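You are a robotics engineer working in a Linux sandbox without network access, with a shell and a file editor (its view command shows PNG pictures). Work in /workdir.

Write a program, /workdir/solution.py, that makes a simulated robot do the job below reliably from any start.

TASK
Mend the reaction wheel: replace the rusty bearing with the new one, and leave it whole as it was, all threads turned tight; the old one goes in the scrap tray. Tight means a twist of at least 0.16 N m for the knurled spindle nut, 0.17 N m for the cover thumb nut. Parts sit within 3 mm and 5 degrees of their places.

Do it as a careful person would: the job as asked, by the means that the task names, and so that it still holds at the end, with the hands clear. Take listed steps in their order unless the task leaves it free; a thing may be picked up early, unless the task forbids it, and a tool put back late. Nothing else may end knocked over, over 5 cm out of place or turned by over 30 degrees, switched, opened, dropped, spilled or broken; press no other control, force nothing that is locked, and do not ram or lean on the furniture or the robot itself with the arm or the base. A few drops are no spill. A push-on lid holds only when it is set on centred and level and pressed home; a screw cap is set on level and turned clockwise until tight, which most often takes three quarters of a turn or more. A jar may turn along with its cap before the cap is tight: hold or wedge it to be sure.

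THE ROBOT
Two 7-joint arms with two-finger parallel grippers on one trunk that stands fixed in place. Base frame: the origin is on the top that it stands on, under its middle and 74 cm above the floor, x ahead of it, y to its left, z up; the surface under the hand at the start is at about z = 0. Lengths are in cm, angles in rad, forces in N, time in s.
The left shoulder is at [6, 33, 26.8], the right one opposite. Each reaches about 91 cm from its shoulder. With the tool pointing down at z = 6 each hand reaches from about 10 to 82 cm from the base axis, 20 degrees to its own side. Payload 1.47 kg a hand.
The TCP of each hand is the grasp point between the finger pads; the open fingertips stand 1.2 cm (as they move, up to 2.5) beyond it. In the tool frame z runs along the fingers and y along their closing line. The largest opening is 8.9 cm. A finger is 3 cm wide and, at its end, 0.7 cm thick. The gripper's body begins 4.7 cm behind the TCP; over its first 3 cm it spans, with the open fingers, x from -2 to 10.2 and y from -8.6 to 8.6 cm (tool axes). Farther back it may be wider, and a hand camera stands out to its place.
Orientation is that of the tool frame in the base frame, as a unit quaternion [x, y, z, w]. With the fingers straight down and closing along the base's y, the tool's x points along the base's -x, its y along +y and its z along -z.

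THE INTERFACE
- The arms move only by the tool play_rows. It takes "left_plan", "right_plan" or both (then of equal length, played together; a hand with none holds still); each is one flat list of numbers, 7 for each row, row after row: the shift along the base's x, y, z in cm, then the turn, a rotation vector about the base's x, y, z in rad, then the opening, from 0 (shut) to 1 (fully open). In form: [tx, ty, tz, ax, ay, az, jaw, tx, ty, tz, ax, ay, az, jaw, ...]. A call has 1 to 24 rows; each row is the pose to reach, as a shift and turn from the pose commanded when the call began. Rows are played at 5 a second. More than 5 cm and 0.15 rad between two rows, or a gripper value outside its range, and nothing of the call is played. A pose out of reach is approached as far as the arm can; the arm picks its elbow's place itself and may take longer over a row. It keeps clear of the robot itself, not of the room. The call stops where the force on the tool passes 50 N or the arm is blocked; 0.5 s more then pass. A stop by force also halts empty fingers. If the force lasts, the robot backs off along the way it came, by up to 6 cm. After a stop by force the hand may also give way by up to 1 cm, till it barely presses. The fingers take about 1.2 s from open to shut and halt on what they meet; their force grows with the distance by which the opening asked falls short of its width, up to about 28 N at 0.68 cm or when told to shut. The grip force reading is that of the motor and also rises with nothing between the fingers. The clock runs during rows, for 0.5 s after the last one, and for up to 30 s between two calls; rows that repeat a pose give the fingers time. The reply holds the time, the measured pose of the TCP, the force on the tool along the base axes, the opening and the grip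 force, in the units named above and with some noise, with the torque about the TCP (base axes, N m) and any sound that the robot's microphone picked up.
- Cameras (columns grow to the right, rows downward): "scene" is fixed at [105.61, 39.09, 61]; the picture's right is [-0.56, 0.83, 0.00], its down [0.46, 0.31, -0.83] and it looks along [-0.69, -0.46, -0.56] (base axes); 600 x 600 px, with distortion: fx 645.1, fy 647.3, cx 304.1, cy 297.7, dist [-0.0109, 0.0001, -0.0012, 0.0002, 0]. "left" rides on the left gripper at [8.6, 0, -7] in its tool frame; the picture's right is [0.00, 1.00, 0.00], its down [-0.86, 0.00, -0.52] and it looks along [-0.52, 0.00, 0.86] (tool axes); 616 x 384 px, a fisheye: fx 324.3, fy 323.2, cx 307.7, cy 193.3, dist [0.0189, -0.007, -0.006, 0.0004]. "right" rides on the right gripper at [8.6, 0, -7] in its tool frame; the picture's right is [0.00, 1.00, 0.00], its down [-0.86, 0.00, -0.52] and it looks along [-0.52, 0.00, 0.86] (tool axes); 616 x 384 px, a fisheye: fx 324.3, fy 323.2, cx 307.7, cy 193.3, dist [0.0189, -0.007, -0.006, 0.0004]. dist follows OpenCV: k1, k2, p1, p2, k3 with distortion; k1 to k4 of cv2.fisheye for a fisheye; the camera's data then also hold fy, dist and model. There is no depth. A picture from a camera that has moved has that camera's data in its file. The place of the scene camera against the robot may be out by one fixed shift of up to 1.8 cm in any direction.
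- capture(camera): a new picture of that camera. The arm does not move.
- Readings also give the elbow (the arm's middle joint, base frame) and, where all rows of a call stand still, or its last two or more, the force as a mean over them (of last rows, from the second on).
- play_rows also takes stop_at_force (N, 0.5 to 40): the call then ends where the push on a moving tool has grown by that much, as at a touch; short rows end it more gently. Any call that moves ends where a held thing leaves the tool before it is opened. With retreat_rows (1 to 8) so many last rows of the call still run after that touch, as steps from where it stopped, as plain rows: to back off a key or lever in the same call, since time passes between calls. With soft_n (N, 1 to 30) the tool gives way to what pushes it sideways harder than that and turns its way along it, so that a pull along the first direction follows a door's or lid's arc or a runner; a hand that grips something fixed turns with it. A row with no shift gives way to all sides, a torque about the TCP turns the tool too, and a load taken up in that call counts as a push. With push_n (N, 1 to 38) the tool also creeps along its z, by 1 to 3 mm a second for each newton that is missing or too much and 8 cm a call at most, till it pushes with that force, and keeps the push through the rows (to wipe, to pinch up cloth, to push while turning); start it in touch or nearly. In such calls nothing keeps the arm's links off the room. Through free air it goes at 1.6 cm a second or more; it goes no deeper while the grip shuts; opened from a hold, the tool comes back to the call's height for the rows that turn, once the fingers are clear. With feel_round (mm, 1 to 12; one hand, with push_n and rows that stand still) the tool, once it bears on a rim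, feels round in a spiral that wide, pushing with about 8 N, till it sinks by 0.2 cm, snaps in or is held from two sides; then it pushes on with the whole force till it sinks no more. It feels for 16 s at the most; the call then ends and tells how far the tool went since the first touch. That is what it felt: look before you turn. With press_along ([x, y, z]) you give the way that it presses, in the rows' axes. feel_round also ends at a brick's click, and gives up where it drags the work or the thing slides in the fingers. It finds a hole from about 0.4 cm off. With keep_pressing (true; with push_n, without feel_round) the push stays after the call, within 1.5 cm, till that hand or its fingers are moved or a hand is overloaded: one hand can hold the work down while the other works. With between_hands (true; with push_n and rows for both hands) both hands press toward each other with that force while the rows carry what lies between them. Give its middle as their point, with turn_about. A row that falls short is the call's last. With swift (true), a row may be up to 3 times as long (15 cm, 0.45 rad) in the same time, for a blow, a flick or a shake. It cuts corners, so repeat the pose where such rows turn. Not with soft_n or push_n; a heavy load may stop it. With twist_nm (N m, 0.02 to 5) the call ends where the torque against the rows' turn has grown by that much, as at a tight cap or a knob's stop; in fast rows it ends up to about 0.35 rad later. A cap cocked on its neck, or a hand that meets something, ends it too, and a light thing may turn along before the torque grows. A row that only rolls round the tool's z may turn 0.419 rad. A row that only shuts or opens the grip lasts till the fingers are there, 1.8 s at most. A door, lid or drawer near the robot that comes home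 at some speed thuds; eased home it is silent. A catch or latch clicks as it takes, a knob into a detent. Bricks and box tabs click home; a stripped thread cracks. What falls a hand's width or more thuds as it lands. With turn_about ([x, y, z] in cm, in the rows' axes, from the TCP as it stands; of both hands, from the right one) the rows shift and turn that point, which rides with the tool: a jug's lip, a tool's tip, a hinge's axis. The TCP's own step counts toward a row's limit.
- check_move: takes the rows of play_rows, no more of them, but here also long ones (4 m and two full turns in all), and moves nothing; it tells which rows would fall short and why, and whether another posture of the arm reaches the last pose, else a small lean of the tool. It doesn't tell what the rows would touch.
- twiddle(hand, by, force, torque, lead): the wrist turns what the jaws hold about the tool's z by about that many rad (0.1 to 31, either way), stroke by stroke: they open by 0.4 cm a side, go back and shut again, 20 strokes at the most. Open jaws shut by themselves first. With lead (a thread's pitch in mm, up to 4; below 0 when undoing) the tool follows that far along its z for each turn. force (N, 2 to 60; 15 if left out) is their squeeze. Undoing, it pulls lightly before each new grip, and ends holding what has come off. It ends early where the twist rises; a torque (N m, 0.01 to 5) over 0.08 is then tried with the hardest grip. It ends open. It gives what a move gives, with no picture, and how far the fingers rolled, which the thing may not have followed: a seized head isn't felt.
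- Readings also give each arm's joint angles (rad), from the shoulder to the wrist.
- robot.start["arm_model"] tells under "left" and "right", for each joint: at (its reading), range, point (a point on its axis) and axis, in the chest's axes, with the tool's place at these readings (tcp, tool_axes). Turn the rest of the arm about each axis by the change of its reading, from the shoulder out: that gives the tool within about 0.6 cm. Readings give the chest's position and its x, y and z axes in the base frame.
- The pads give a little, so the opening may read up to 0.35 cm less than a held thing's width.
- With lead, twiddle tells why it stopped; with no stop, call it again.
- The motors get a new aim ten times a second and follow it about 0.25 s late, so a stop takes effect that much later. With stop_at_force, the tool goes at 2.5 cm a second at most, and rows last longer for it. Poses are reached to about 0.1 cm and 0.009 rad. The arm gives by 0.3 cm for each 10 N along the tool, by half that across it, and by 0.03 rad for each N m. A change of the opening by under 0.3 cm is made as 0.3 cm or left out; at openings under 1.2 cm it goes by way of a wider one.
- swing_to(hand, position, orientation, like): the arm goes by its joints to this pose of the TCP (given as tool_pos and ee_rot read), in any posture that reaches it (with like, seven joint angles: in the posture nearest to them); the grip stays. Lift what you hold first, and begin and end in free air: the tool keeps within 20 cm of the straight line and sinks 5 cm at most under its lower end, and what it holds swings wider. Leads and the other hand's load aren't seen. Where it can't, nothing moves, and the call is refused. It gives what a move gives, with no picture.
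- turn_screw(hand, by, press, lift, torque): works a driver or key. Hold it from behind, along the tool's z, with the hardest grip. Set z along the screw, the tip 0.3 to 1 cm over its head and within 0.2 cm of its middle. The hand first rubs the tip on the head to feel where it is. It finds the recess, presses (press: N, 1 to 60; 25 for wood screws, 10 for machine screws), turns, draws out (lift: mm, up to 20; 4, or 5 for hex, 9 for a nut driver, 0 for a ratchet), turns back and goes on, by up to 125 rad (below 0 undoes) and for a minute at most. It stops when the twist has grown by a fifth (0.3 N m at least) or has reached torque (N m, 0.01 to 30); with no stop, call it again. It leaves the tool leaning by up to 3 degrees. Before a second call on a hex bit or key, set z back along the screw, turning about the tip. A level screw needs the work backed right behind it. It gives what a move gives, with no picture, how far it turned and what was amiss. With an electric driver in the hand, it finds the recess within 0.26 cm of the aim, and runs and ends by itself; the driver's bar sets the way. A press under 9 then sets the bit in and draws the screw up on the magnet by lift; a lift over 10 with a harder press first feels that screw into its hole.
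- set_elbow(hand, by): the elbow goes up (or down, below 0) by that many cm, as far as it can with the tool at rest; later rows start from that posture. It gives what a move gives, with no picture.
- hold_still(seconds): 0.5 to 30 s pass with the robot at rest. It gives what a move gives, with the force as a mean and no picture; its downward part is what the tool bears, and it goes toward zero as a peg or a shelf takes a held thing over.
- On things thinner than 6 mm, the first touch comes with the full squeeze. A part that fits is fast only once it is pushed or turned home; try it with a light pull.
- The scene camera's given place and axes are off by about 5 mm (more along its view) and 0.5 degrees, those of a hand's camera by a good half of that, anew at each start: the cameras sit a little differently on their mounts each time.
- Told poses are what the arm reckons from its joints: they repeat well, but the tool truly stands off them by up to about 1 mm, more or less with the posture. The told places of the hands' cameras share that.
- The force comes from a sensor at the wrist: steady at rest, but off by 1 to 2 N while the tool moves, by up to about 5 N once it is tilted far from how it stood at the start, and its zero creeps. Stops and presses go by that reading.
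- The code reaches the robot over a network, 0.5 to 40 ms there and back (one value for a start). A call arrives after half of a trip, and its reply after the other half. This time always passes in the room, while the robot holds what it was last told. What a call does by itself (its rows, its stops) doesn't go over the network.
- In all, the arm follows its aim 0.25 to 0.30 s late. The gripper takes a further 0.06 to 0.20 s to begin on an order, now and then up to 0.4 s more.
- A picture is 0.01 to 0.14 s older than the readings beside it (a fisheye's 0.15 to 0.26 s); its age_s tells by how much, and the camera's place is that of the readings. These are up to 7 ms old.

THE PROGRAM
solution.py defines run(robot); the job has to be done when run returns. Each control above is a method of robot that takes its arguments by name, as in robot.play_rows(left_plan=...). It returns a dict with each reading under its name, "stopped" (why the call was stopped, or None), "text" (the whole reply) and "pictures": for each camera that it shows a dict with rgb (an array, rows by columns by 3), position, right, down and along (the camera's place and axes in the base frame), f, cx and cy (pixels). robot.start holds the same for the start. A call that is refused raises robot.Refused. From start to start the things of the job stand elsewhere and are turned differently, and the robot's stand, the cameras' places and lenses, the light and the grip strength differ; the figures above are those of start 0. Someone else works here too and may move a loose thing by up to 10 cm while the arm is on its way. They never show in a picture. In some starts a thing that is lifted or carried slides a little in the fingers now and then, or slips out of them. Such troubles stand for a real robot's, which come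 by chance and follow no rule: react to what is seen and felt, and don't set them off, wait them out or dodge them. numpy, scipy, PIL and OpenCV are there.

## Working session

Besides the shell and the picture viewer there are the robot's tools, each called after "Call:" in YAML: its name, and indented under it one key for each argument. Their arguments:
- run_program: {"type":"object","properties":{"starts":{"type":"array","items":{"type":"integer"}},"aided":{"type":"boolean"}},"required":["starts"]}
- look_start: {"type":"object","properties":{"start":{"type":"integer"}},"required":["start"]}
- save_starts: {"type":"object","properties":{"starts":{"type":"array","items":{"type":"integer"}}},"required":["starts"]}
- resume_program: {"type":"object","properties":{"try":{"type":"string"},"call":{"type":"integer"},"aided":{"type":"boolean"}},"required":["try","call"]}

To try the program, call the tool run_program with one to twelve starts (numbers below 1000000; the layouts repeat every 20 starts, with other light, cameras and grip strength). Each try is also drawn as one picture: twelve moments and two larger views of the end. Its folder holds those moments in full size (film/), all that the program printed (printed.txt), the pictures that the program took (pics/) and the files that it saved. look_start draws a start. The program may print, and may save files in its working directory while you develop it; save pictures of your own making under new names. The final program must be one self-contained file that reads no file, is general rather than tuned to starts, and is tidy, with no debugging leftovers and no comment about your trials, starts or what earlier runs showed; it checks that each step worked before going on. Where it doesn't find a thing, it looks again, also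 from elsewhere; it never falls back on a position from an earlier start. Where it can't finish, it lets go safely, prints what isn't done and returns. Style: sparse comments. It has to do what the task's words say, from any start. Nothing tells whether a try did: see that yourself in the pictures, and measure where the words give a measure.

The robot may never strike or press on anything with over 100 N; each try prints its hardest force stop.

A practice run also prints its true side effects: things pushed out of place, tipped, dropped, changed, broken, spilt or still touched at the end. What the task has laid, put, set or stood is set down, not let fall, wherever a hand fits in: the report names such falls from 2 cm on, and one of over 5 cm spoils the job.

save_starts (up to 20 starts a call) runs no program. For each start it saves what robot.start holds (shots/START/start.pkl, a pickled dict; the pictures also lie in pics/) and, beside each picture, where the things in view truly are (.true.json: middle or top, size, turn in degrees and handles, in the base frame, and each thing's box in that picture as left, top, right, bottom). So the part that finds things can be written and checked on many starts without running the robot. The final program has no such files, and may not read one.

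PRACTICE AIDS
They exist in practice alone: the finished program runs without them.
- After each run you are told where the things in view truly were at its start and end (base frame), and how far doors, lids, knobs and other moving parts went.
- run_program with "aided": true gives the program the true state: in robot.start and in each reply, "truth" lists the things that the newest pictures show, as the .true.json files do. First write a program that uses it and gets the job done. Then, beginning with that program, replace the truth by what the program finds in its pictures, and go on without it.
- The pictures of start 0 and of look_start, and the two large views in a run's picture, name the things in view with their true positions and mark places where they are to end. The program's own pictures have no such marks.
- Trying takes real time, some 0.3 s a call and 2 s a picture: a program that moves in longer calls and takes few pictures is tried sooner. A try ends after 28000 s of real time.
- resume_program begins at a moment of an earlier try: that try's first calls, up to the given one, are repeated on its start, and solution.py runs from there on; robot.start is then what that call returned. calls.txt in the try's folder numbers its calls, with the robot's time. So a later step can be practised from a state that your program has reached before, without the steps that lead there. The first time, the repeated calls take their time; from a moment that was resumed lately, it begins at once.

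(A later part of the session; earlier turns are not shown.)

View /workdir/v/a.png

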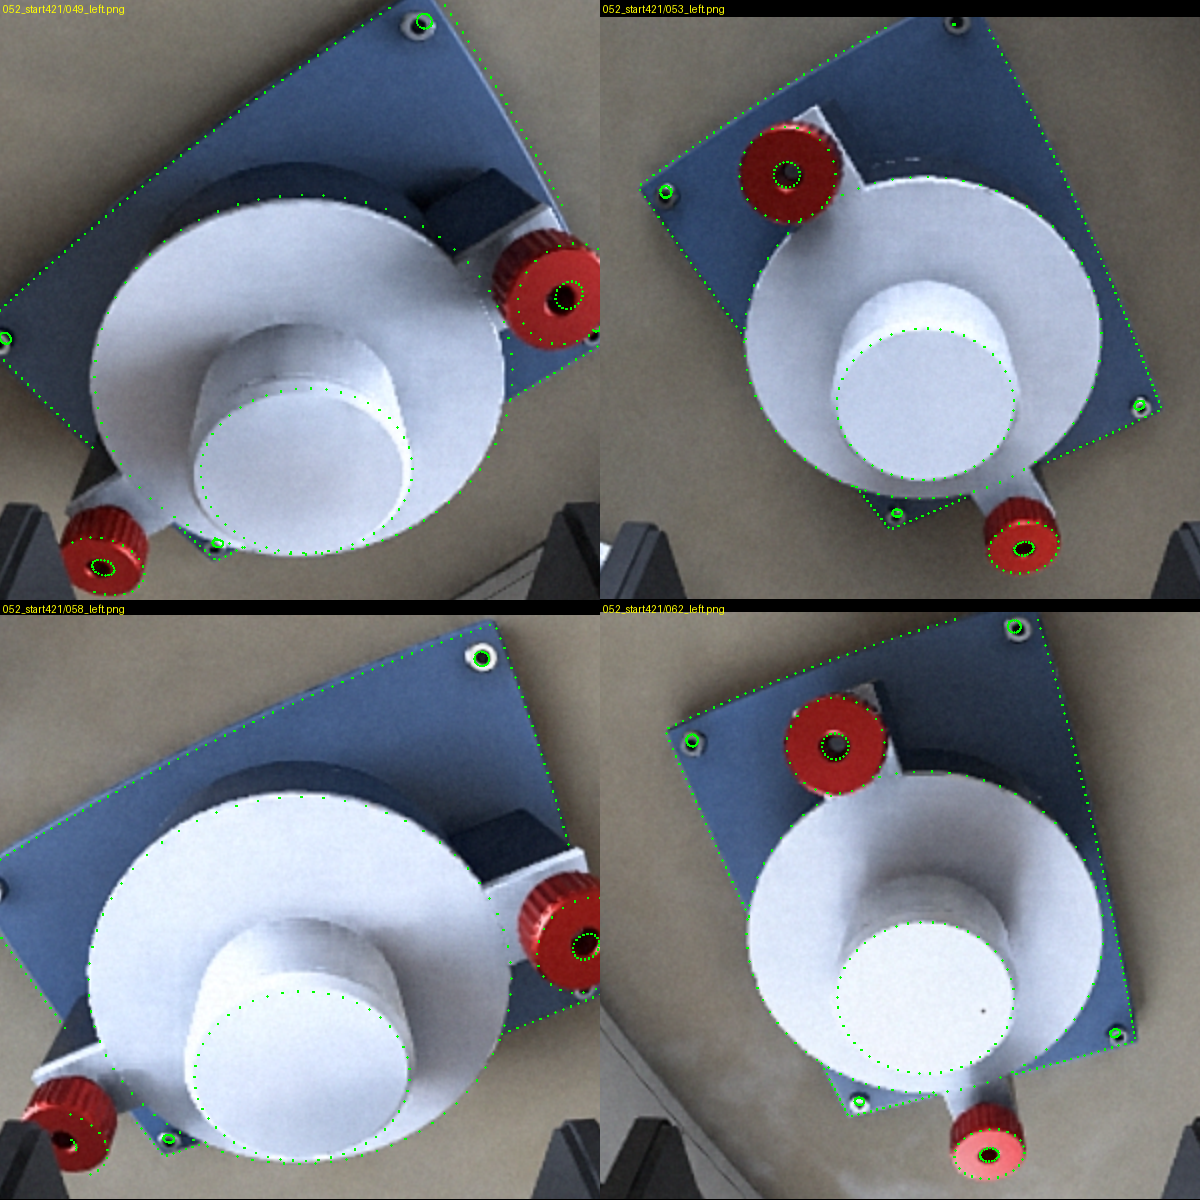

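```bash
cd /workdir && ls && wc -l src/* && cat build.py ed.py
```

```text
__pycache__
bench.pkl
bench.py
build.py
cand_035.py
cand_050.py
cs.py
dev.py
devwrap.py
drops.py
e1.py
e10.py
e11.py
e12.py
e13.py
e14.py
e15.py
e16.py
e17.py
e18.py
e19.py
e2.py
e20.py
e21.py
e22.py
e23.py
e24.py
e25.py
e26.py
e27.py
e28.py
e29.py
e3.py
e30.py
e31.py
e32.py
e33.py
e34.py
e4.py
e5.py
e6.py
e7.py
e8.py
e9.py
ed.py
ev.py
fl.py
geo.py
good_029.py
good_035.py
good_050.py
lg.sh
mkbench.py
mont.py
off.py
pics
probe.py
runs
sh.py
shots
solution.py
src
src_bak1
src_bak2
src_bak3
src_bak4
src_bak5
src_bak6
src_bak7
start0
survey2.py
survey_test.py
sw.py
t1.py
t10.py
t11.py
t12.py
t13.py
t14.py
t15.py
t16.py
t17.py
t18.py
t19.py
t2.py
t20.py
t21.py
t22.py
t23.py
t24.py
t25.py
t26.py
t27.py
t3.py
t30.py
t31.py
t32.py
t33.py
t34.py
t35.py
t36.py
t4.py
t40.py
t41.py
t42.py
t43.py
t44.py
t45.py
t46.py
t47.py
t48.py
t5.py
t6.py
t7.py
t8.py
t9.py
tab.py
v
vd.py
x_bar.py
x_drop.py
x_flip.py
x_lean.py
x_loop.py
x_meet.py
x_par.py
x_reach.py
x_res.py
x_tw.py
    77 src/a_head.py
   174 src/b_sight.py
   204 src/c_survey.py
   359 src/d_parts.py
   364 src/e_arm.py
   144 src/f_room.py
   920 src/g_job.py
  2242 total
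import sys,glob
mode=sys.argv[1] if len(sys.argv)>1 else 'dev'
parts=[open(f).read().strip('\n') for f in sorted(glob.glob('/workdir/src/[a-z]_*.py'))]
text='\n\n\n'.join(parts)+'\n'
if mode!='final':
    text+='\n\n'+open('/workdir/devwrap.py').read()
    for extra in sys.argv[2:]: text+='\n\n'+open(extra).read()
open('/workdir/solution.py','w').write(text)
compile(text,'solution.py','exec'); print(mode,len(text.splitlines()),'lines')
import re
def sub(f, a, b, n=1):
    p = '/workdir/src/' + f; s = open(p).read()
    assert s.count(a) >= 1 and (n == 0 or s.count(a) == n), (f, s.count(a), a[:60])
    open(p, 'w').write(s.replace(a, b))
def redef(f, name, text, cls=None):
    """replace a def (method or function) by name"""
    p = '/workdir/src/' + f; s = open(p).read()
    start = s.index('class ' + cls) if cls else 0
    m = re.compile(r'^( *)(?:@\w+\n *)?def %s\(' % name, re.M).search(s, start); assert m, name
    ind = m.group(1)
    e = re.compile(r'\n\n+(?= {0,%d}\S)' % len(ind)).search(s, m.end())
    end = e.start() if e else len(s.rstrip('\n'))
    text = text.strip('\n')
    s = s[:m.start()] + text + s[end:] if text else s[:m.start()] + (s[e.end():] if e else '')
    open(p, 'w').write(s)
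```

```bash
cd /workdir && cat src/g_job.py
```

```text
HOVER = 7.0
ROLL_LIMIT = 2.3
PATIENCE = 12
TIGHT_TWISTS = (0.25, 0.25, 0.25, 0.22, 0.22, 0.19)


class Job:
    def __init__(self, robot):
        self.robot = robot
        self.arms = [Arm(robot, "left"), Arm(robot, "right")]
        self.arm = self.main = self.arms[0]
        self.thumb_nuts = [ThumbNut(), ThumbNut()]
        self.cover, self.spindle_nut, self.flywheel = Cover(), SpindleNut(), Flywheel()
        self.old, self.new = OldBearing(), NewBearing()
        self.stack = [*self.thumb_nuts, self.cover, self.spindle_nut, self.flywheel, self.old]
        self.room = Room([*self.stack, self.new])
        self.table = self.table_room = None
        self.taken_spots, self.failed_grips, self.lost = [], [], set()
        self.something_fell = False

    # Moving about

    def look(self):
        shot = self.arm.look()
        shot.screen = self.room.leaflet
        return shot

    def travel(self, goal, without=()):
        self.arm.tend_elbow(goal)
        rows = self.room.route(self.arm, goal, without)
        if rows is None:
            raise OutOfReach(f"no clear way for the {self.arm.name} arm to {goal.place.round()}")
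        self.arm.play(rows + [goal])

    def use(self, arm):
        """Makes this the working arm and takes the other one out of its way."""
        if arm is not self.arm:
            self.travel(self.parked(self.arm))
            self.arm = arm

    @staticmethod
    def parked(arm):
        return arm.polar(30, 0.7 * arm.side, 38)

    def straighten(self):
        """Lets the hand hang straight, with the wrist bent the usual way."""
        arm = self.arm
        if abs(arm.pose.lean) > 0.25:
            with contextlib.suppress(OutOfReach):
                self.travel(Pose(arm.pose.place, arm.pose.heading))
        if arm.bend < 0:
            arm.reset_posture()

    def reachable(self, pose):
        """Asks the robot whether the arm can come down to the pose."""
        arm = self.arm
        high = arm.polar(np.clip(gap(pose.place, arm.shoulder), 28, 50), arm.azimuth(pose.place), 30)
        rows = arm.pose.raised(3).toward(high, 12, 0.6, arm.shoulder) if gap(arm.pose.place, pose.place) > 25 else []
        before = rows[-1] if rows else arm.pose
        return arm.can_follow(rows + before.toward(pose.raised(HOVER), 12, 0.6, arm.shoulder) + [pose])

    def best_pose(self, options, width, without=(), least=0.3, shut=None):
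        """The pose of the cheapest (cost, arm, pose) option that is in reach. Changes to its arm.

        The hand must have room there with its fingers `width` apart, and to close them to `shut`.
        """
        ranked, checks = [], [(0, width, 0), (3, width, 0), (HOVER, width, 0)] + [(0, shut, 0.3)] * bool(shut)
        for arm, group in itertools.groupby(options, key=lambda option: option[1]):
            group = [(cost + arm.strain(pose), pose) for cost, _, pose in group
                     if abs(arm.roll_for(pose)) < ROLL_LIMIT and all(map(arm.in_range, (pose, pose.raised(HOVER))))]
            if group:
                rooms = np.min([self.room.clearances(arm, [pose.raised(z) for _, pose in group], opening, without)
                                + leeway for z, opening, leeway in checks], axis=0)
                ranked += [(cost - min(room, 2.5), arm, pose)
                           for (cost, pose), room in zip(group, rooms) if room > least]
        failed = {arm: [] for arm in self.arms}
        for _, arm, pose in sorted(ranked, key=lambda option: option[0]):
            nearby = [other for other in failed[arm] if gap(other.place, pose.place) < 4]
            if len(failed[arm]) < 30 and len(nearby) < 8 and not any(map(pose.resembles, nearby)):
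                self.use(arm)
                if self.reachable(pose):
                    return pose
                failed[arm].append(pose)
        raise OutOfReach("no way to get the hand there")

    def views_over(self, point, z, rolls, reach=52):
        """Pictures from above a point with the hand rolled several ways, or from as near to that as there is room."""
        arm, shots = self.arm, []
        above = arm.polar(np.clip(gap(point, arm.shoulder), 22, reach), arm.azimuth(point), z)
        shifts = [0 * UP] + [size * ray(angle) for size in (4, 9) for angle in np.arange(6) * PI / 3]
        changes = sorted(itertools.product(shifts, (0, 0.35, -0.35, 0.7, -0.7)),
                         key=lambda change: 0.12 * norm(change[0]) + abs(change[1]))
        for roll in sorted(rolls, reverse=arm.roll > 0):
            poses = [Pose(above.place + shift, above.heading + roll + more)
                     for shift, more in changes if abs(roll + more) < 2.4]
            rooms = self.room.clearances(arm, poses, arm.opening)
            for pose in [p for p, room in zip(poses, rooms) if room > 1.0 and arm.in_range(p)][:3]:
                try:
                    self.travel(pose)
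                except OutOfReach:
                    continue
                except Bumped:
                    return shots
                shots.append(self.look())
                break
        return shots

    # Getting to know the bench

    def sweep(self, radius, azimuth):
        """Both hands look round from high up."""
        shots = []
        play_together(self.robot, {a: a.pose.toward(a.pose.at_height(36)) for a in self.arms})
        senses = {a: math.copysign(1, a.roll) for a in self.arms}
        for i, roll in enumerate((2.3, 0.77, -0.77, -2.3)):
            goals = {a: a.polar(radius, azimuth * a.side, 36, roll * senses[a]) for a in self.arms}
            play_together(self.robot, {a: a.pose.toward(goal, 4, 0.4 if i else 0.13, a.shoulder) + [goal]
                                       for a, goal in goals.items()})
            shots += [a.look() for a in self.arms]
        return shots

    def survey(self):
        room, shots = self.room, []
        for radius, azimuth in ((28, -0.3), (46, -0.2), (32, 0.9)):
            shots += self.sweep(radius, azimuth)
            found = spot_wheel(shots)
            if found:
                break
        else:
            raise Trouble("the wheel was not found")
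        self.place_wheel(*found)
        backs = [room.wheel_yaw + s * PI / 2 + d for s in EITHER for d in np.arange(-0.56, 0.57, 0.08)]
        room.leaflet = Leaflet.spot(shots, room.wheel, backs)
        self.note_loose_things(shots)

        self.arm = self.main = max(self.arms, key=self.merit)
        idle = next(a for a in self.arms if a is not self.main)
        idle.play(idle.pose.toward(self.parked(idle), pivot=idle.shoulder))
        high = self.views_over(room.wheel, 34, (-2.2, -0.75, 0.75, 2.2), 48)
        for shot in shots + high:
            shot.screen = None
        room.leaflet = (Leaflet.spot(shots + high, room.wheel, backs)
                        or Leaflet.spot(shots + high, room.wheel, np.arange(0, 2 * PI, 0.08)))
        self.calibrate(high)
        self.note_loose_things(shots + high)
        self.map_table(shots + high)
        if room.tray is None:
            self.find_tray()
        if self.new.place is None:
            self.search(self.new)

    def place_wheel(self, centre, yaw):
        self.room.wheel, self.room.wheel_yaw = at(centre, 0), yaw
        for part in self.room.parts:
            part.seat = at(centre, part.seat_z)
        for nut, side in zip(self.thumb_nuts, EITHER):
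            nut.seat = nut.seat + side * STUD_SPAN * ray(yaw)
        for part in self.stack:
            part.place, part.axes, part.seated = part.seat, about_z(yaw), True

    def note_loose_things(self, shots):
        room = self.room
        for shot in shots:
            shot.screen = room.leaflet
        room.tray, room.tray_yaw = spot_tray(shots, room.wheel, 55) or (None, 0.0)
        rings = [at(xy, 0) for xy, score in spot_blue_rings(shots, room.wheel, 55) if score > 0.3]
        self.new.place = next((p for p in rings if room.wheel_blocks()[0].distance(p) > 1.0), None)

    def map_table(self, shots):
        """For each point of the table, how far bare top reaches round it."""
        self.table = Patch(self.room.wheel, 50, 0.5)
        room = ndimage.distance_transform_edt(np.pad(bare_table(shots, self.table, self.room.wheel), 1))[1:-1, 1:-1]
        room *= self.table.step
        regions, _ = ndimage.label(room > 2.5)
        beside_wheel = np.unique(regions[(self.table.away(self.room.wheel) < 17) & (regions > 0)])
        self.table_room = room * np.isin(regions, beside_wheel)

    def free_rolls(self, arm, place, width, swivel=0.0):
        """The widest run of headings at which the hand has room at this place on the wheel."""
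        headings = arm.azimuth(place) - swivel + np.linspace(-2.5, 2.5, 51)
        poses = [Pose(place + z * UP, heading) for z in (0, 4) for heading in headings]
        if not (arm.in_range(poses[0]) and arm.in_range(poses[0].raised(HOVER))):
            return headings[25], headings[25]
        strict, lax = (self.room.clearances(arm, poses, width, without).reshape(2, -1).min(0)
                       for without in (["wheel"], ["wheel", STAND_BAR]))
        run = headings[25:26]
        for margin in (0.7, 0.0, -0.6, -1.2):
            runs, count = ndimage.label((lax > 0.7) & (strict > margin))
            run = headings[runs == np.bincount(runs)[1:].argmax() + 1] if count else run
            if np.ptp(run) > 1.0:
                break
        return run[0], run[-1]

    def merit(self, arm):
        """How well an arm is placed for the job."""
        sites = [nut.seat + nut.grip * UP for nut in (*self.thumb_nuts, self.spindle_nut)]
        strokes = [np.ptp(self.free_rolls(arm, site, 4.0)) for site in sites]
        radii = [gap(site, arm.shoulder) for site in sites]
        errands = [arm.in_range(Pose(at(p, 3), 0)) for p in (self.room.tray, self.new.place) if p is not None]
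        return (3 * min(min(strokes), 2.5) + 0.3 * sum(strokes) + 0.7 * sum(errands)
                - 0.15 * max(0, 27 - min(radii)) - 0.1 * max(0, max(radii) - 50))

    def calibrate(self, high):
        """Fits the wheel's pose and the camera's mount together, from all sides and two distances."""
        room, arm = self.room, self.arm
        fit = high and Fit(high, WHEEL, room.wheel, about_z(room.wheel_yaw), [1, 1, 0.5, 0, 0, 0.1], (8, 6, 4, 3, 2))
        if fit and fit.support > 0.25:
            self.place_wheel(fit.place, fit.yaw)
        shots = list(high)
        for heights in ((12.5, 16, 12.5, 16), (15, 13, 19, 13), (20, 14, 14, 20)):
            for roll, z in zip(sorted((-2.2, -0.75, 0.75, 2.2), reverse=arm.roll > 0), heights):
                shots += self.views_over(room.wheel, z, [roll], 66)
            if len(shots) < len(high) + 3:
                continue
            fit = Fit(shots, WHEEL, room.wheel, about_z(room.wheel_yaw),
                      [1, 1, 0.01, 0, 0, 0.1] + [0.3] * 3 + [0.005] * 3, (12, 9, 6, 4, 3, 2, 1.5))
            if fit.support > 0.35:
                arm.mount[:], arm.calibrated = fit.mount, True
                self.place_wheel(fit.place, fit.yaw)
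                return
        raise Trouble("the wheel could not be measured")

    # Finding loose things

    def on_bench(self, point):
        return gap(point, self.room.wheel) < 36 or self.table_room[self.table.away(point) < 5].any()

    def open_to(self, part):
        """A test of whether the middle of the part can be at a point."""
        unsure = [p for p in self.room.parts if p is part or p in self.lost or part.large and not p.seated]
        solids = self.room.obstacles([*unsure, STAND_BAR])
        return lambda point: gap(point, part.seat) < 0.5 or self.on_bench(point) and all(
            solid.distance(point) > (-0.7 if part.large else 0.2) for solid in solids)

    def sight(self, part, shots, near, span, bases=(0.0,)):
        """Looks for the part standing upright at one of some heights, and notes where it is."""
        lift = 0.05 if self.arm.calibrated and len(bases) == 1 else 0.3
        fit = find_standing(shots, part, near, span, bases, self.open_to(part), lift)
        if fit:
            part.place, part.axes, part.seated = fit.place, fit.axes, part.on_axis(fit, self.room.wheel_yaw)
            self.lost.discard(part)
        return fit

    def sight_fallen(self, part, shots, near, span):
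        """Looks for the part lying anyhow, and notes where it is."""
        fit = find_fallen(shots, part, near, span, self.open_to(part)) if len(shots) > 1 else None
        if fit:
            part.rest_at(fit)
            if part.reversible and part.axes[:, 2] @ (UP + 0.3 * ray(self.arm.azimuth(part.place))) < 0:
                part.place, part.axes = part.flipped(part.place, part.axes)
            part.seated = False
            self.lost.discard(part)
        return fit

    def sight_on_axis(self, part, shots):
        fit = self.sight(part, shots, part.seat, 0.4, np.arange(part.seat_z, part.entry_z, 0.3))
        return fit and part.seated

    def leads(self, part, shots, near, span):
        """Points where the part seems to be, the likeliest first."""
        for hunt in self.sight_fallen, self.sight:
            if hunt(part, shots, near, span):
                yield part.centre
        if span < 30 and len(shots) > 1:
            yield from list(filter(self.open_to(part), blobs(shots, part, near, span)))[:2]

    def search(self, part):
        """Looks for a part from ever more places, and has a closer look at whatever seems to be it."""
        room, dismissed = self.room, []
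        near = room.wheel if part.place is None else part.place
        self.open_hand(Arm.OPEN)
        stations = [(self.arm, *station) for station in ((near, 18, 16), (near, 28, 28), (room.wheel, 30, 45))]
        stations += [(arm, arm.polar(42, arm.side * azimuth, 0).place, 30, 38)
                     for arm in sorted(self.arms, key=lambda a: a is not self.arm) for azimuth in (-0.6, 0.1, 0.9)]
        for arm, point, z, span in [station for station in stations if self.on_bench(station[1])]:
            self.forget(part)
            self.use(arm)
            shots = self.views_over(point, z, (-1.9, 0, 1.9), 64 if z < 20 else 54)
            if not shots:
                continue
            if room.tray is not None:
                room.tray, room.tray_yaw = spot_tray(shots, room.tray, 11) or (room.tray, room.tray_yaw)
            if gap(point, part.seat) < span and self.sight_on_axis(part, shots):
                return
            for lead in self.leads(part, shots, point, span):
                if sum(gap(lead, other) < 2 for other in dismissed) < 2 and self.look_closely(part, lead):
                    return
                dismissed.append(lead)
        self.forget(part)
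        part.place = near
        raise Hopeless(f"the {part.name} was not found")

    def forget(self, part):
        self.lost.add(part)
        part.place, part.axes, part.seated = None, np.eye(3), False

    def look_closely(self, part, centre):
        shots = self.views_over(centre, centre[2] + (12 if part.large else 9), (-1.7, 0, 1.7), 66)
< truncated lines 299-619 >
...      x, y, z, swing = spot
            return z + 0.2 * abs(x - 40) + 0.2 * abs(y) + 5 * abs(swing) + max(18 - gap(spot, self.room.wheel), 0)

        spots = itertools.product((34, 40, 46), (0, -7, 7, -14, 14), (20, 26, 32, 38), (0, 0.3, -0.3))
        for *point, swing in sorted(spots, key=cost):
            ways = {}
            for arm in self.arms:
                aside, _, ahead = (arm.load or Load(part)).centre
                end = Pose(point, swing - arm.side * PI / 2, PI / 2).shifted(-aside, -ahead)
                behind = end.shifted(ahead=-16).place
                ways[arm] = [Pose(behind, end.heading, lean) for lean in np.linspace(0, PI / 2, 4)]
                ways[arm] += [end.shifted(ahead=-3), end]
            if all(all(map(arm.in_range, way)) and self.room.clearances(arm, way, 6.0).min() > 4
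                   for arm, way in ways.items()):
                return ways
        raise OutOfReach(f"no room to turn the {part.name} over")

    def pass_over(self, part):
        """The hand that holds a part by its underside gives it to the other, which takes it by its top."""
        giver, taker = sorted(self.arms, key=lambda arm: arm is not self.arm)
        ways = self.meeting_ways(part)
        for pose in ways[giver]:
            self.travel(pose)
        self.arm = taker
        self.open_hand(part.width + 2.4)
        for pose in ways[taker][:-1]:
            self.travel(pose)
        if taker.play(taker.pose.toward(ways[taker][-1], 0.4), stop_at_force=6):
            taker.go(taker.pose.shifted(ahead=-0.2))
        taker.play([taker.pose] * 2, [0, 0])
        self.check_grip(part, part.width)
        giver.load, taker.load = None, Load(part)
        giver.set_opening(giver.width + 0.5)
        self.draw_apart()

    def draw_apart(self):
        """Both hands back off from their meeting and hang straight again; an empty one is parked."""
        for arm in sorted(self.arms, key=lambda arm: bool(arm.load)):
            self.arm = arm
            if arm.pose.lean > 1.2:
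                arm.play([arm.pose.shifted(ahead=-by) for by in (0.7, 2, 5, 8, 11, 14, 14)])
            self.straighten()
            if not arm.load:
                with contextlib.suppress(OutOfReach):
                    self.travel(self.parked(arm))

    # Threads

    def over_thread(self, nut, z):
        """Goes over a nut's thread. Returns the headings between which the hand can roll there."""
        arm, site, width = self.arm, at(nut.seat, z), nut.width + 1.0
        low, high = self.free_rolls(arm, site, width)
        options = [(abs(h - (low + high) / 2), arm, Pose(site, h)) for h in np.linspace(low, high, 9)]
        middle = self.best_pose(options, width, ["wheel", STAND_BAR])
        self.travel(middle.raised(4.0), [nut])
        arm.tend_elbow(middle)
        low, high = self.free_rolls(arm, site, width, arm.roll - arm.roll_for(middle))
        ends = []
        for end, spare in ((low, -0.25), (high, 0.25)):
            followed = (h for h in np.linspace(end, middle.heading, 9)[:-1]
                        if arm.can_follow([middle] + middle.toward(middle.rolled_to(h + spare), swing=0.3)))
            ends.append(next(followed, middle.heading))
        if ends[1] - ends[0] < 0.6:
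            raise Trouble(f"no room to turn the {nut.name}")
        return ends

    def stroke(self, nut, heading, step=0.4):
        """Rows that roll the hand to a heading and follow the thread's pitch."""
        pose = self.arm.pose
        end = Pose(pose.place + nut.pitch * (heading - pose.heading) / (2 * PI) * UP, heading)
        return pose.toward(end, swing=step)

    def roll_back(self, nut, heading):
        """Opens the fingers and rolls back on the thread's axis. Returns the force reading of the free hand."""
        arm = self.arm
        pose = Pose(at(nut.seat, nut.place[2] + nut.grip), arm.pose.heading)
        rows = [pose, pose] + pose.toward(pose.rolled_to(heading), swing=0.4)
        arm.play(rows + rows[-1:] * 2, [arm.opening] + [nut.width + 0.9] * (len(rows) + 1))
        return arm.force

    def held_down(self, rows, free_force):
        """Plays the rows with shut fingers, then pulls a little: is the nut still on its thread?"""
        pulled = rows[-1].raised(0.3)
        self.arm.play(rows + [pulled] * 4, [0] * (len(rows) + 4))
        return self.arm.force[2] - free_force[2] < -1.7

    def unscrew(self, nut):
        arm = self.arm
        self.open_hand(nut.width + 1.2)
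        low, high = self.over_thread(nut, nut.place[2] + nut.grip)
        arm.play([arm.pose] + arm.pose.toward(arm.pose.rolled_to(low), swing=0.4))
        self.come_down(Pose(nut.place + nut.grip * UP, low), nut, nut.width)
        free_force = arm.pause()
        for _ in range(math.ceil(80 / (high - low))):
            rows = [arm.pose] + self.stroke(nut, high)
            held = self.held_down(rows, free_force)
            self.check_grip(nut, nut.width)
            nut.place = at(nut.seat, min(rows[-1].place[2] - nut.grip, nut.start_z))
            if not held and not arm.feel_to(arm.pose.place[2] + 0.8, 5, 0.2):
                nut.place = at(nut.seat, arm.place[2] - nut.grip)
                arm.load = Load(nut).note(arm, nut.place, nut.axes)
                return self.lift(nut)
            free_force = self.roll_back(nut, low)
        raise Trouble(f"the {nut.name} does not come off")

    def feel_for_hole(self, force):
        arm = self.arm
        arm.play([arm.pose] * 2, push_n=force, feel_round=4)

    def underside(self):
        return (self.arm.place + self.arm.axes @ self.arm.load.offset)[2]

    def start_thread(self, nut):
        """Sets the held nut on its thread and turns it until it has caught. Returns the stroke's headings."""
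        arm, load = self.arm, self.arm.load
        low, high = self.over_thread(nut, nut.entry_z + load.offset[2] - 1.0)
        arm.play(arm.pose.toward(arm.pose.rolled_to(high), swing=0.13) + [arm.pose.rolled_to(high)] * 2)
        self.confirm_load()
        for attempt in range(2):
            arm.settle(load.pose_for(at(nut.seat, nut.entry_z + 0.4), high))
            arm.feel_to(nut.start_z + load.offset[2] - 0.4, 3, 0.13)
            if attempt or self.underside() > nut.start_z + 0.3:
                self.feel_for_hole(6)
            if self.underside() < nut.start_z + 0.3:
                pose = Pose(arm.pose.place, arm.pose.heading)
                arm.play([pose] + pose.toward(pose.rolled_to(low), swing=0.3), push_n=4, twist_nm=0.12)
                depth = self.underside()
                arm.go(arm.pose.raised(0.15))
                if arm.feel_to(arm.pose.place[2] + 0.8, 5, 0.12) and self.underside() < depth + 0.35:
                    nut.place, nut.seated, arm.load = at(nut.seat, min(depth, nut.start_z)), True, None
                    return low, high
            arm.go(arm.pose.at_height(nut.entry_z + load.offset[2] + 0.6), 0.7)
            arm.play(arm.pose.toward(Pose(arm.pose.place, high), swing=0.13))
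        self.put_aside(nut)
        raise Trouble(f"the {nut.name} does not catch its thread")

    def screw_on(self, nut):
        arm = self.arm
        if arm.load:
            low, high = self.start_thread(nut)
        else:
            self.open_hand(nut.width + 1.2)
            low, high = self.over_thread(nut, nut.place[2] + nut.grip)
            self.come_down(Pose(at(nut.seat, nut.place[2] + nut.grip), arm.pose.heading), nut, nut.width)
        down = nut.place[2] < nut.seat_z + 0.05
        for _ in range(math.ceil(80 / (high - low))):
            if down and self.tighten(nut, low, high):
                nut.place = nut.seat
                return self.let_go(1.2)
            self.roll_back(nut, high)
            arm.play([arm.pose] * 2, [0, 0])
            self.check_grip(nut, nut.width)
            down = arm.play(self.stroke(nut, low), twist_nm=0.1)
            nut.place = at(nut.seat, max(nut.place[2] - nut.pitch * (high - arm.pose.heading) / (2 * PI), nut.seat_z))
        raise Trouble(f"the {nut.name} does not get tight")

    def tighten(self, nut, low, high):
        """Turns with the hardest grip until the nut stands still under more twist than is asked for."""
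        for i, twist in enumerate(TIGHT_TWISTS):
            start = min((low + high) / 2 + 0.35, high) - 0.17 * (i % 3)
            self.roll_back(nut, start)
            if self.arm.twist(min(0.7, start - low), twist, nut.pitch):
                return True
        return False

    # Putting the wheel together

    def confirm_load(self):
        """Before an insertion: a part that sits badly in the fingers is laid down to be taken afresh."""
        load = self.arm.load
        load.part.unseen = 0 if self.check_load() else load.part.unseen + 1
        if load.part.unseen == 1 or load.askew:
            self.put_aside(load.part)
            raise Trouble(f"the {load.part.name} shifted in the fingers")

    def slide_on(self, part):
        arm, load = self.arm, self.arm.load
        azimuth, above = arm.azimuth(part.seat), at(part.seat, part.entry_z + 2.0)
        headings = azimuth + np.arange(-2.1, 2.2, 0.3)
        if part.keyed:
            headings = headings_along(ray(load.heading_for(self.room.wheel_yaw)), azimuth)
        pose = self.best_pose([(0, arm, load.pose_for(part.seat, h)) for h in headings], part.width + 1.2, ["wheel"])
        self.travel(load.pose_for(above, pose.heading))
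        self.confirm_load()
        heading = pose.heading + part.keyed * wrap(load.heading_for(self.room.wheel_yaw) - pose.heading, PI)
        for _ in range(2):
            arm.go(load.pose_for(at(part.seat, part.entry_z + 1.2), heading))
            arm.settle(load.pose_for(at(part.seat, part.entry_z + 0.4), heading))
            for _ in range(4):
                arm.feel_to(arm.pose.place[2] - self.underside() + part.seat_z - 0.5, 4, 0.2)
                if self.underside() < part.seat_z + 0.3:
                    part.place, part.axes, part.seated = part.seat, about_z(self.room.wheel_yaw), True
                    return self.let_go(1.2)
                self.feel_for_hole(7)
            part.place = at(part.seat, self.underside())
            self.lift(part)
            self.confirm_load()
        self.put_aside(part)
        raise Trouble(f"the {part.name} does not go down")

    def check_seat(self, part):
        """Measures the part's height on its axis."""
        above = part.seat_z + part.grip + HOVER + 2
        for again in (False, True):
            shots = self.views_over(part.seat, above, (-1.2, 1.2), 66) if again else [self.look()]
            play, reaches = (0.25, (5, 4, 3, 2, 1.5)) if len(shots) > 1 else (0.06, (3, 2, 1.5))
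            fits = [Fit(shots, part.shape, part.seat + z * UP, part.axes, [play, play, 0.2, 0, 0, 0], reaches)
                    for z in np.arange(0, part.entry_z - part.seat_z + 0.3, 0.3) if shots]
            fit = with_ears(shots, part, max((f for f in fits if f.support > 0.35), default=None,
                                             key=lambda f: f.support - 0.03 * f.place[2]))
            if fit and abs(fit.place[2] - part.seat_z) < 0.25 and part.on_axis(fit, self.room.wheel_yaw):
                return
        if fit:
            part.place, part.axes = at(part.seat, fit.place[2]), fit.axes
            self.put_aside(part)
        else:
            self.lost.add(part)
        raise Trouble(f"the {part.name} does not sit right")

    def put_on(self, part):
        if part in self.lost and not self.arm.load:
            self.search(part)
        if not part.seated:
            self.hold_well(part, self.main)
        self.use(self.main)
        if part.pitch:
            self.screw_on(part)
        elif self.arm.load:
            self.slide_on(part)
        self.check_seat(part)

    # The whole job

    def back_off(self):
        """After trouble: gets the hand into free air, leaving a part that is stuck where it is."""
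        if any(arm.pose.lean > 1.2 for arm in self.arms):
            self.draw_apart()
        arm = self.arm
        with contextlib.suppress(OutOfReach):
            arm.play([arm.pose])
        if not arm.load and arm.opening == 0:
            self.open_hand(min(arm.width + 1.0, Arm.OPEN))
        for unwind in (0, 0.6, 0.6):
            with contextlib.suppress(OutOfReach):
                if unwind:
                    arm.go(arm.pose.rolled_to(arm.pose.heading - math.copysign(unwind, arm.roll)))
                if arm.pose.place[2] < 12.5 and arm.feel_to(13, 14, 0.4) and arm.load:
                    self.lost.add(arm.load.part)
                    arm.load.part.place, arm.load = at(arm.place, 0), None
                    self.open_hand(min(arm.width + 1.0, Arm.OPEN))
                    arm.feel_to(13, 14, 0.4)
                return self.straighten()

    def persist(self, step, part):
        """Does a step, and after trouble takes it up again from wherever the part then is."""
        troubles = []
        while len(troubles) + 3 * troubles.count(Hopeless) < PATIENCE:
            try:
                if troubles:
                    self.back_off()
                if troubles[-2:] == [OutOfReach] * 2:
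                    self.arm.reset_posture()
                return step(part)
            except (Trouble, self.robot.Refused) as trouble:
                print(trouble)
                troubles.append(type(trouble))
                self.something_fell |= isinstance(trouble, Slipped)
                if isinstance(trouble, (Slipped, OutOfReach)) and not (self.arm.load or part.seated):
                    self.lost.add(part)
        raise Trouble(f"giving up on the {part.name}")

    def steps(self):
        off = [(f"take off the {p.name}", self.put_aside, p) for p in self.stack[:-1]]
        on = [(f"fit the {p.name}", self.put_on, p) for p in [self.new, *self.stack[-2::-1]]]
        again = [("check that the first thumb nut is still tight", self.put_on, self.thumb_nuts[1])]
        return off + [("lay the rusty bearing in the tray", self.scrap, self.old)] + on + again

    def withdraw(self):
        """Sets down what is held and takes the hand clear."""
        arm = self.arm
        for action in (self.back_off, lambda: arm.load and self.put_aside(arm.load.part),
                       lambda: arm.load and (arm.feel_to(2.4, 5, 0.4), self.let_go(1.2)),
                       lambda: self.travel(self.parked(arm))):
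            try:
                action()
            except (Trouble, self.robot.Refused) as trouble:
                print(trouble)


def run(robot):
    job = Job(robot)
    steps = job.steps()
    try:
        job.survey()
        while steps:
            job.persist(*steps[0][1:])
            steps.pop(0)
    except Exception as trouble:
        print(f"Stopped: {trouble}. Not done: {'; '.join(name for name, _, _ in steps)}.")
    job.withdraw()
    if not steps:
        print("The wheel is mended and the rusty bearing lies in the tray.")
```

```bash
cd /workdir && sed -n 295,622p src/g_job.py
```

```text
        part.place, part.axes, part.seated = None, np.eye(3), False

    def look_closely(self, part, centre):
        shots = self.views_over(centre, centre[2] + (12 if part.large else 9), (-1.7, 0, 1.7), 66)
        if shots and (gap(centre, part.seat) < 1 and self.sight_on_axis(part, shots)
                      or self.sight_fallen(part, shots, centre, 2 + 0.3 * part.radius)
                      or self.sight(part, shots, centre, 3)):
            return True
        self.forget(part)
        return False

    def find_tray(self):
        room = self.room
        near = room.wheel if room.tray is None else room.tray
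        for point, z, span in ((near, 26, 25), (room.wheel, 33, 55), (self.arm.polar(30, 0, 0).place, 33, 50)):
            shots = self.views_over(point, z, (-1.9, 0, 1.9))
            found = shots and spot_tray(shots, point, span)
            if found:
                room.tray, room.tray_yaw = found
                return
        raise Trouble("the scrap tray was not found")

    # Picking up and laying down

    def open_hand(self, opening):
        if abs(self.arm.opening - opening) > 0.05:
            self.arm.set_opening(opening)

    def grip_pose(self, part, arms, grips, width, opening):
        options = [(cost + 12 * (arm is not self.main) + 5 * sum(map(pose.resembles, self.failed_grips)), arm, pose)
                   for arm in arms for cost, pose in grips(part, arm.azimuth(part.centre))
                   if pose.lowest_tip(width) > 0]
        return self.best_pose(options, opening, [part, "wheel"] if part.seated else [part], 0.05, width)

    def plan_grip(self, part, arms):
        """The pose at which to take a part, its width between the fingers, and their opening on the way down."""
        for grips, width, play in kinds_of_grip(part):
            with contextlib.suppress(OutOfReach):
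                return self.grip_pose(part, arms, grips, width, width + play), width, width + play
        if len(arms) > 1 and not (part.large or part.seated):
            self.drag_clear(part)
        raise OutOfReach(f"the {part.name} lay so that the hand could not take it")

    def drag_clear(self, part):
        """Pinches a small part anyhow and slides it to where there is more room, or lifts it out of a hollow."""
        width = math.hypot(part.width, part.height)
        pose = self.grip_pose(part, self.arms, rough_grips, part.width, width + 0.6)
        arm = self.arm

        def merit(shift):
            goal = pose.place + shift
            rooms = self.room.clearances(arm, [pose.moved(k * shift) for k in (0.15, 0.4, 0.7, 1)], width, [part])
            return (np.minimum(rooms, 3).sum() + 10 * min(*rooms, 0) - max(abs(gap(goal, arm.shoulder) - 43), 15)
                    + min(self.table_room.flat[self.table.away(goal).argmin()], 4) - 0.6 * norm(shift)
                    - 5 * sum(gap(goal, other.place) < 4 for other in self.failed_grips))

        shift = max((size * ray(angle) for size in (5, 9) for angle in np.arange(24) * PI / 12), key=merit)
        self.failed_grips.append(pose)
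        self.travel(pose.raised(HOVER))
        self.open_hand(width + 0.6)
        self.come_down(pose, part, width)
        self.lost.add(part)
        arm.play([arm.pose] * 2, [0, 0])
        walled_in = self.room.over_plate(part.centre) or self.room.in_tray(part.centre)
        if walled_in and min(abs(arm.width - part.width), abs(arm.width - part.height)) < 0.2:
            arm.load = Load(part, arm.width).note(arm, part.place, part.axes)
            return self.lift(part)
        arm.play(arm.pose.toward(arm.pose.moved(shift), 0.5), stop_at_force=10)
        part.place = part.place + shift
        self.let_go(1.0)

    def pick_up(self, part, arms):
        for _ in range(4):
            pose, width, opening = self.plan_grip(part, arms)
            self.travel(pose.raised(HOVER))
            if not part.standing:
                break
            self.open_hand(max(opening, 7.0))
            believed, ears = at(part.place, 0), bearing_of(part.axes[:, 0])
            shots = [self.look()]
            if not (self.sight(part, shots, believed, 1.5) or self.sight(part, shots, believed, 13)):
                self.search(part)
                continue
            part.place = at(part.place, 0)
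            swing = wrap(bearing_of(part.axes[:, 0]) - ears, PI) * part.keyed
            if gap(part.place, believed) < 1.2 and abs(swing) < 0.15:
                pose = Pose(part.place + about_z(swing) @ (pose.place - believed), pose.heading + swing, pose.lean)
                break
        else:
            raise Trouble(f"the {part.name} does not stay where it is seen")
        self.open_hand(opening)
        self.come_down(pose, part, width)
        self.close_on(part, width)
        self.lift(part)

    def come_down(self, pose, part, width):
        """Brings the open fingers down round a part. Where they stop a little short, they centre it and go on."""
        arm, z = self.arm, pose.place[2]
        arm.settle(pose.raised(2.8 if part.tilt < 0.1 else 3.8), 0.06)
        if not arm.feel_to(z, 7, 0.45):
            return
        if arm.pose.place[2] < z + 0.6 and not part.seated:
            arm.play([arm.pose] * 2, [0, width + 0.3])
            arm.feel_to(z, 5)
            return
        arm.feel_to(arm.pose.place[2] + 3, 20, 0.5)
        if not part.seated:
            self.lost.add(part)
            self.failed_grips.append(pose)
        raise Trouble(f"the fingers met something at the {part.name}")

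    def check_grip(self, part, width):
        if not -0.35 < self.arm.width - width < (0.35 if part.large else 0.2):
            self.open_hand(max(self.arm.width, width) + 0.6)
            self.lost.add(part)
            raise Trouble(f"the fingers missed the {part.name}")

    def close_on(self, part, width):
        arm, free_force = self.arm, self.arm.force
        arm.play([arm.pose] * 2, [0, 0])
        self.check_grip(part, width)
        arm.load = Load(part, width).note(arm, part.place, part.axes)
        if part.seated and norm((arm.force - free_force)[:2]) > 3:
            self.give_way()

    def lift(self, part):
        """Draws the held part straight up, off its pin if it sits on one."""
        arm = self.arm
        on_wheel = self.room.over_plate(part.centre)
        top = arm.pose.place[2] + on_wheel * max(part.entry_z + 0.6 - part.centre[2] + part.height / 2, 0.0)
        for _ in range(5):
            if arm.pose.place[2] > top - 0.05 or not arm.feel_to(top, 14, 0.4):
                break
            self.give_way()
        else:
            raise Trouble(f"the {part.name} sticks")
        part.seated = False
        arm.go(arm.pose.raised(1.2 if on_wheel else 3.4), 1.7)

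    def give_way(self):
        """Moves sideways with whatever pushes on the held part."""
        arm = self.arm
        shift = np.clip(0.015 * at(arm.pause(), 0), -0.15, 0.15)
        arm.go(arm.pose.moved(shift))

    def check_load(self):
        """Measures how the held part has slid or turned in the fingers. Returns whether it was seen."""
        arm, load, part = self.arm, self.arm.load, self.arm.load.part
        shots = [self.look()]
        place, axes = arm.place + arm.axes @ load.offset, arm.axes @ load.axes
        if part.pitch and self.something_fell:
            on_head = fit_held(shots, part, part.body, *part.flipped(place, axes))
            if shows_underside(shots, part, on_head):
                load.note(arm, on_head.place, on_head.axes)
                return True
        fit = with_ears(shots, part, fit_held(shots, part, part.shape, place, axes), 0.4)
        if fit is None or fit.support < 0.35:
            return False
        offset = (fit.place - arm.place) @ arm.axes
        if norm(fit.axes[:, 2] - axes[:, 2]) > 0.035:
            load.note(arm, fit.place, fit.axes)
        else:
            twist = wrap(fit.yaw - bearing_of(axes[:, 0]))
            load.offset = np.where(np.abs(offset - load.offset) > (0.2, np.inf, 0.2), offset, load.offset)
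            load.axes = load.axes @ about_z(twist)
        return True

    def free_spots(self, part, arms):
        """Places on bare table for a part: roomy, near the wheel, and with nothing to be carried over on the way."""
        room, points = self.room, self.table.points(0.0)
        space = np.min([o.distance(points) for o in room.obstacles([part])]
                       + [self.table.away(spot) - 4 for spot in [room.tray, *self.taken_spots]], axis=0)
        space = np.minimum(space, self.table_room) - part.radius
        score = np.minimum(space, 5.5) - 0.15 * self.table.away(room.wheel) - 50 * (space < 1.5)
        for arm in arms:
            radius = self.table.away(arm.shoulder)
            score -= 30 * np.maximum(0.3 - (points[..., 0] - arm.shoulder[0]) / (radius + 1), 0)
            score -= 0.5 * np.maximum(np.abs(radius - 43) - 15, 0) + 50 * (np.abs(radius - 44) > 24)
        for tall in ROBOT_BLOCKS + [room.leaflet] * bool(room.leaflet):
            score -= 0.4 * np.maximum(13 - tall.distance(points + 10 * UP), 0)
        ways = points - room.wheel
        for other in [p for p in room.parts if p is not part and p.place is not None and not p.seated]:
            share = np.clip(ways @ (other.place - room.wheel) / ((ways ** 2).sum(-1) + 1), 0, 1)
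            passing = np.linalg.norm(room.wheel + ways * share[..., None] - at(other.place, 0), axis=-1)
            score -= 3 * (passing < part.radius + other.radius + 1)
        return [at(xy, 0) for xy, _ in self.table.peaks(score, 5, 8, -20)]

    def put_aside(self, part, arms=None):
        """Lays a part on a free bit of table that the given arms can reach."""
        self.hold(part)
        arm, load = self.arm, self.arm.load
        lean, z = load.resting()
        options = []
        for rank, spot in enumerate(self.free_spots(part, arms or {arm, self.main})):
            for roll in np.arange(-1.8, 1.9, 0.3):
                pose = load.pose_for(at(spot, z), arm.azimuth(spot) + roll, lean)
                top_inward = max(-(pose.axes @ load.axes[:, 2]) @ ray(arm.azimuth(spot)), 0)
                options.append((0.7 * (rank + arm.stretch(pose)) + 6 * top_inward, arm, pose))
        pose = self.best_pose(options, load.width + 2.2)
        spot = pose.place + pose.axes @ load.offset
        self.travel(pose.raised(3.6))
        if abs(load.lean) < 0.75 and arm.calibrated:
            self.check_load()
            lean, z = load.resting()
        self.lay_down(load.pose_for(at(spot, z), pose.heading, lean), at(spot, z), 1.6)
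        self.check_laid(part)

    def check_laid(self, part):
        self.straighten()
        was_on_head = part.on_head
        if part.tilt < 0.3 and self.sight(part, [self.look()], part.place, 2.0):
            part.place = at(part.place, 0)
        elif not self.look_closely(part, part.centre):
            self.search(part)
        elif was_on_head and part.tilt < 0.3 and not part.reversible:
            part.place, part.axes = part.flipped(part.place, part.axes)

    def lay_down(self, pose, spot, spread):
        arm, part = self.arm, self.arm.load.part
        arm.go(pose.at_height(arm.pose.place[2]))
        early = arm.feel_to(pose.place[2] + 0.7, 5, 0.45)
        if early and arm.pose.place[2] > pose.place[2] + (2.1 if arm.load.askew else 1.1):
            arm.go(pose.raised(5.0), 2)
            self.taken_spots.append(spot)
            raise Trouble(f"something lies where the {part.name} was to go")
        if not arm.feel_to(pose.place[2] - 1.2, 3.5, 0.17):
            arm.go(pose.raised(5.0), 2)
            self.taken_spots.append(spot)
            raise Trouble(f"nothing bears the {part.name} there")
        part.place, part.axes = spot, pose.axes @ arm.load.axes
        self.let_go(spread)

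    def let_go(self, spread):
        arm = self.arm
        arm.load = None
        arm.set_opening(min(arm.width + spread, Arm.OPEN))
        arm.play([arm.pose.raised(z) for z in (0.6, 2, 4, HOVER - 1, HOVER, HOVER, HOVER)])

    def hold(self, part, arms=None):
        """Gets the part into a hand, from wherever it is."""
        if not self.arm.load:
            if part in self.lost:
                self.search(part)
            if part.seated and part.pitch:
                self.use(self.main)
                self.unscrew(part)
            else:
                self.pick_up(part, arms or self.arms)
        if part.large and abs(self.arm.load.lean) > 2:
            self.pass_over(part)

    def hold_well(self, part, arm):
        """Gets the part squarely into this hand, laying it down and taking it afresh as often as that needs."""
        for attempt in range(7):
            try:
                self.hold(part, [arm])
            except OutOfReach:
                self.hold(part)
            if self.arm is arm and not arm.load.askew:
                return
            if attempt > 1:
                self.taken_spots.append(part.centre)
            self.put_aside(part, {self.arm, arm})
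        raise Trouble(f"the {part.name} cannot be taken upright")

    def scrap(self, part):
        """Lays the part in the tray, with whichever hand reaches that."""
        room = self.room
        if not self.arm.load:
            self.tray_pose(self.arms, Load(part))
        try:
            self.hold_well(part, self.arm)
        except OutOfReach:
            if self.arm.load or part in self.lost or not room.in_tray(part.centre):
                raise
            return
        arm, load = self.arm, self.arm.load
        for _ in range(4):
            try:
                pose = self.tray_pose([arm], load)
            except OutOfReach:
                self.put_aside(part, self.arms)
                raise
            self.travel(pose.raised(HOVER + 3 * arm.in_range(pose.raised(HOVER + 3))))
            believed, believed_yaw = room.tray, room.tray_yaw
            found = spot_tray([self.look()], believed, 14)
            if not found:
                self.find_tray()
                continue
            room.tray, room.tray_yaw = found
            if gap(room.tray, believed) < 1.5 and abs(wrap(room.tray_yaw - believed_yaw, PI)) < 0.2:
                break
        else:
            raise Trouble("the tray does not stay where it is seen")
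        pose = self.tray_pose([arm], load)
        self.travel(pose.raised(4.0))
        self.lay_down(pose, at(pose.place + pose.axes @ load.offset, TRAY_FLOOR), 0.9)
        self.check_tray(part, [self.look()])

    def tray_pose(self, arms, load):
        options, rolls, leans = [], np.arange(-2.1, 2.2, 0.3), (0, 0.2, 0.35, 0.5, -0.2, -0.35)
        for arm, x, y, roll, lean in itertools.product(arms, (0, -2.5, 2.5), (0, -1, 1), rolls, leans):
            z = TRAY_FLOOR + load.part.radius * abs(math.sin(lean))
            spot = self.room.tray + about_z(self.room.tray_yaw) @ (x, y, z)
            cost = 0.3 * abs(x) + abs(y) + 8 * abs(lean) + 12 * (arm is not self.main)
            options.append((cost, arm, load.pose_for(spot, arm.azimuth(spot) + roll, load.lean + lean)))
        return self.best_pose(options, load.part.width + 0.9, least=0.15)

    def check_tray(self, part, shots):
        room = self.room
        for again in (False, True):
            shots = self.views_over(room.tray, 17, (-1.2, 1.2), 64) if again else shots
            if shots:
                room.tray, room.tray_yaw = spot_tray(shots, room.tray, 14) or (room.tray, room.tray_yaw)
                if self.sight(part, shots, room.tray, 6, [TRAY_FLOOR]) and room.in_tray(part.place):
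                    return
        self.lost.add(part)
        raise Trouble(f"the {part.name} is not in the tray")

    # Turning a large part over

    def meeting_ways(self, part):
        """For each hand, poses from hanging straight to where both stand level and tip to tip across a part."""
        def cost(spot):
            x, y, z, swing = spot
            return z + 0.2 * abs(x - 40) + 0.2 * abs(y) + 5 * abs(swing) + max(18 - gap(spot, self.room.wheel), 0)

        spots = itertools.product((34, 40, 46), (0, -7, 7, -14, 14), (20, 26, 32, 38), (0, 0.3, -0.3))
```

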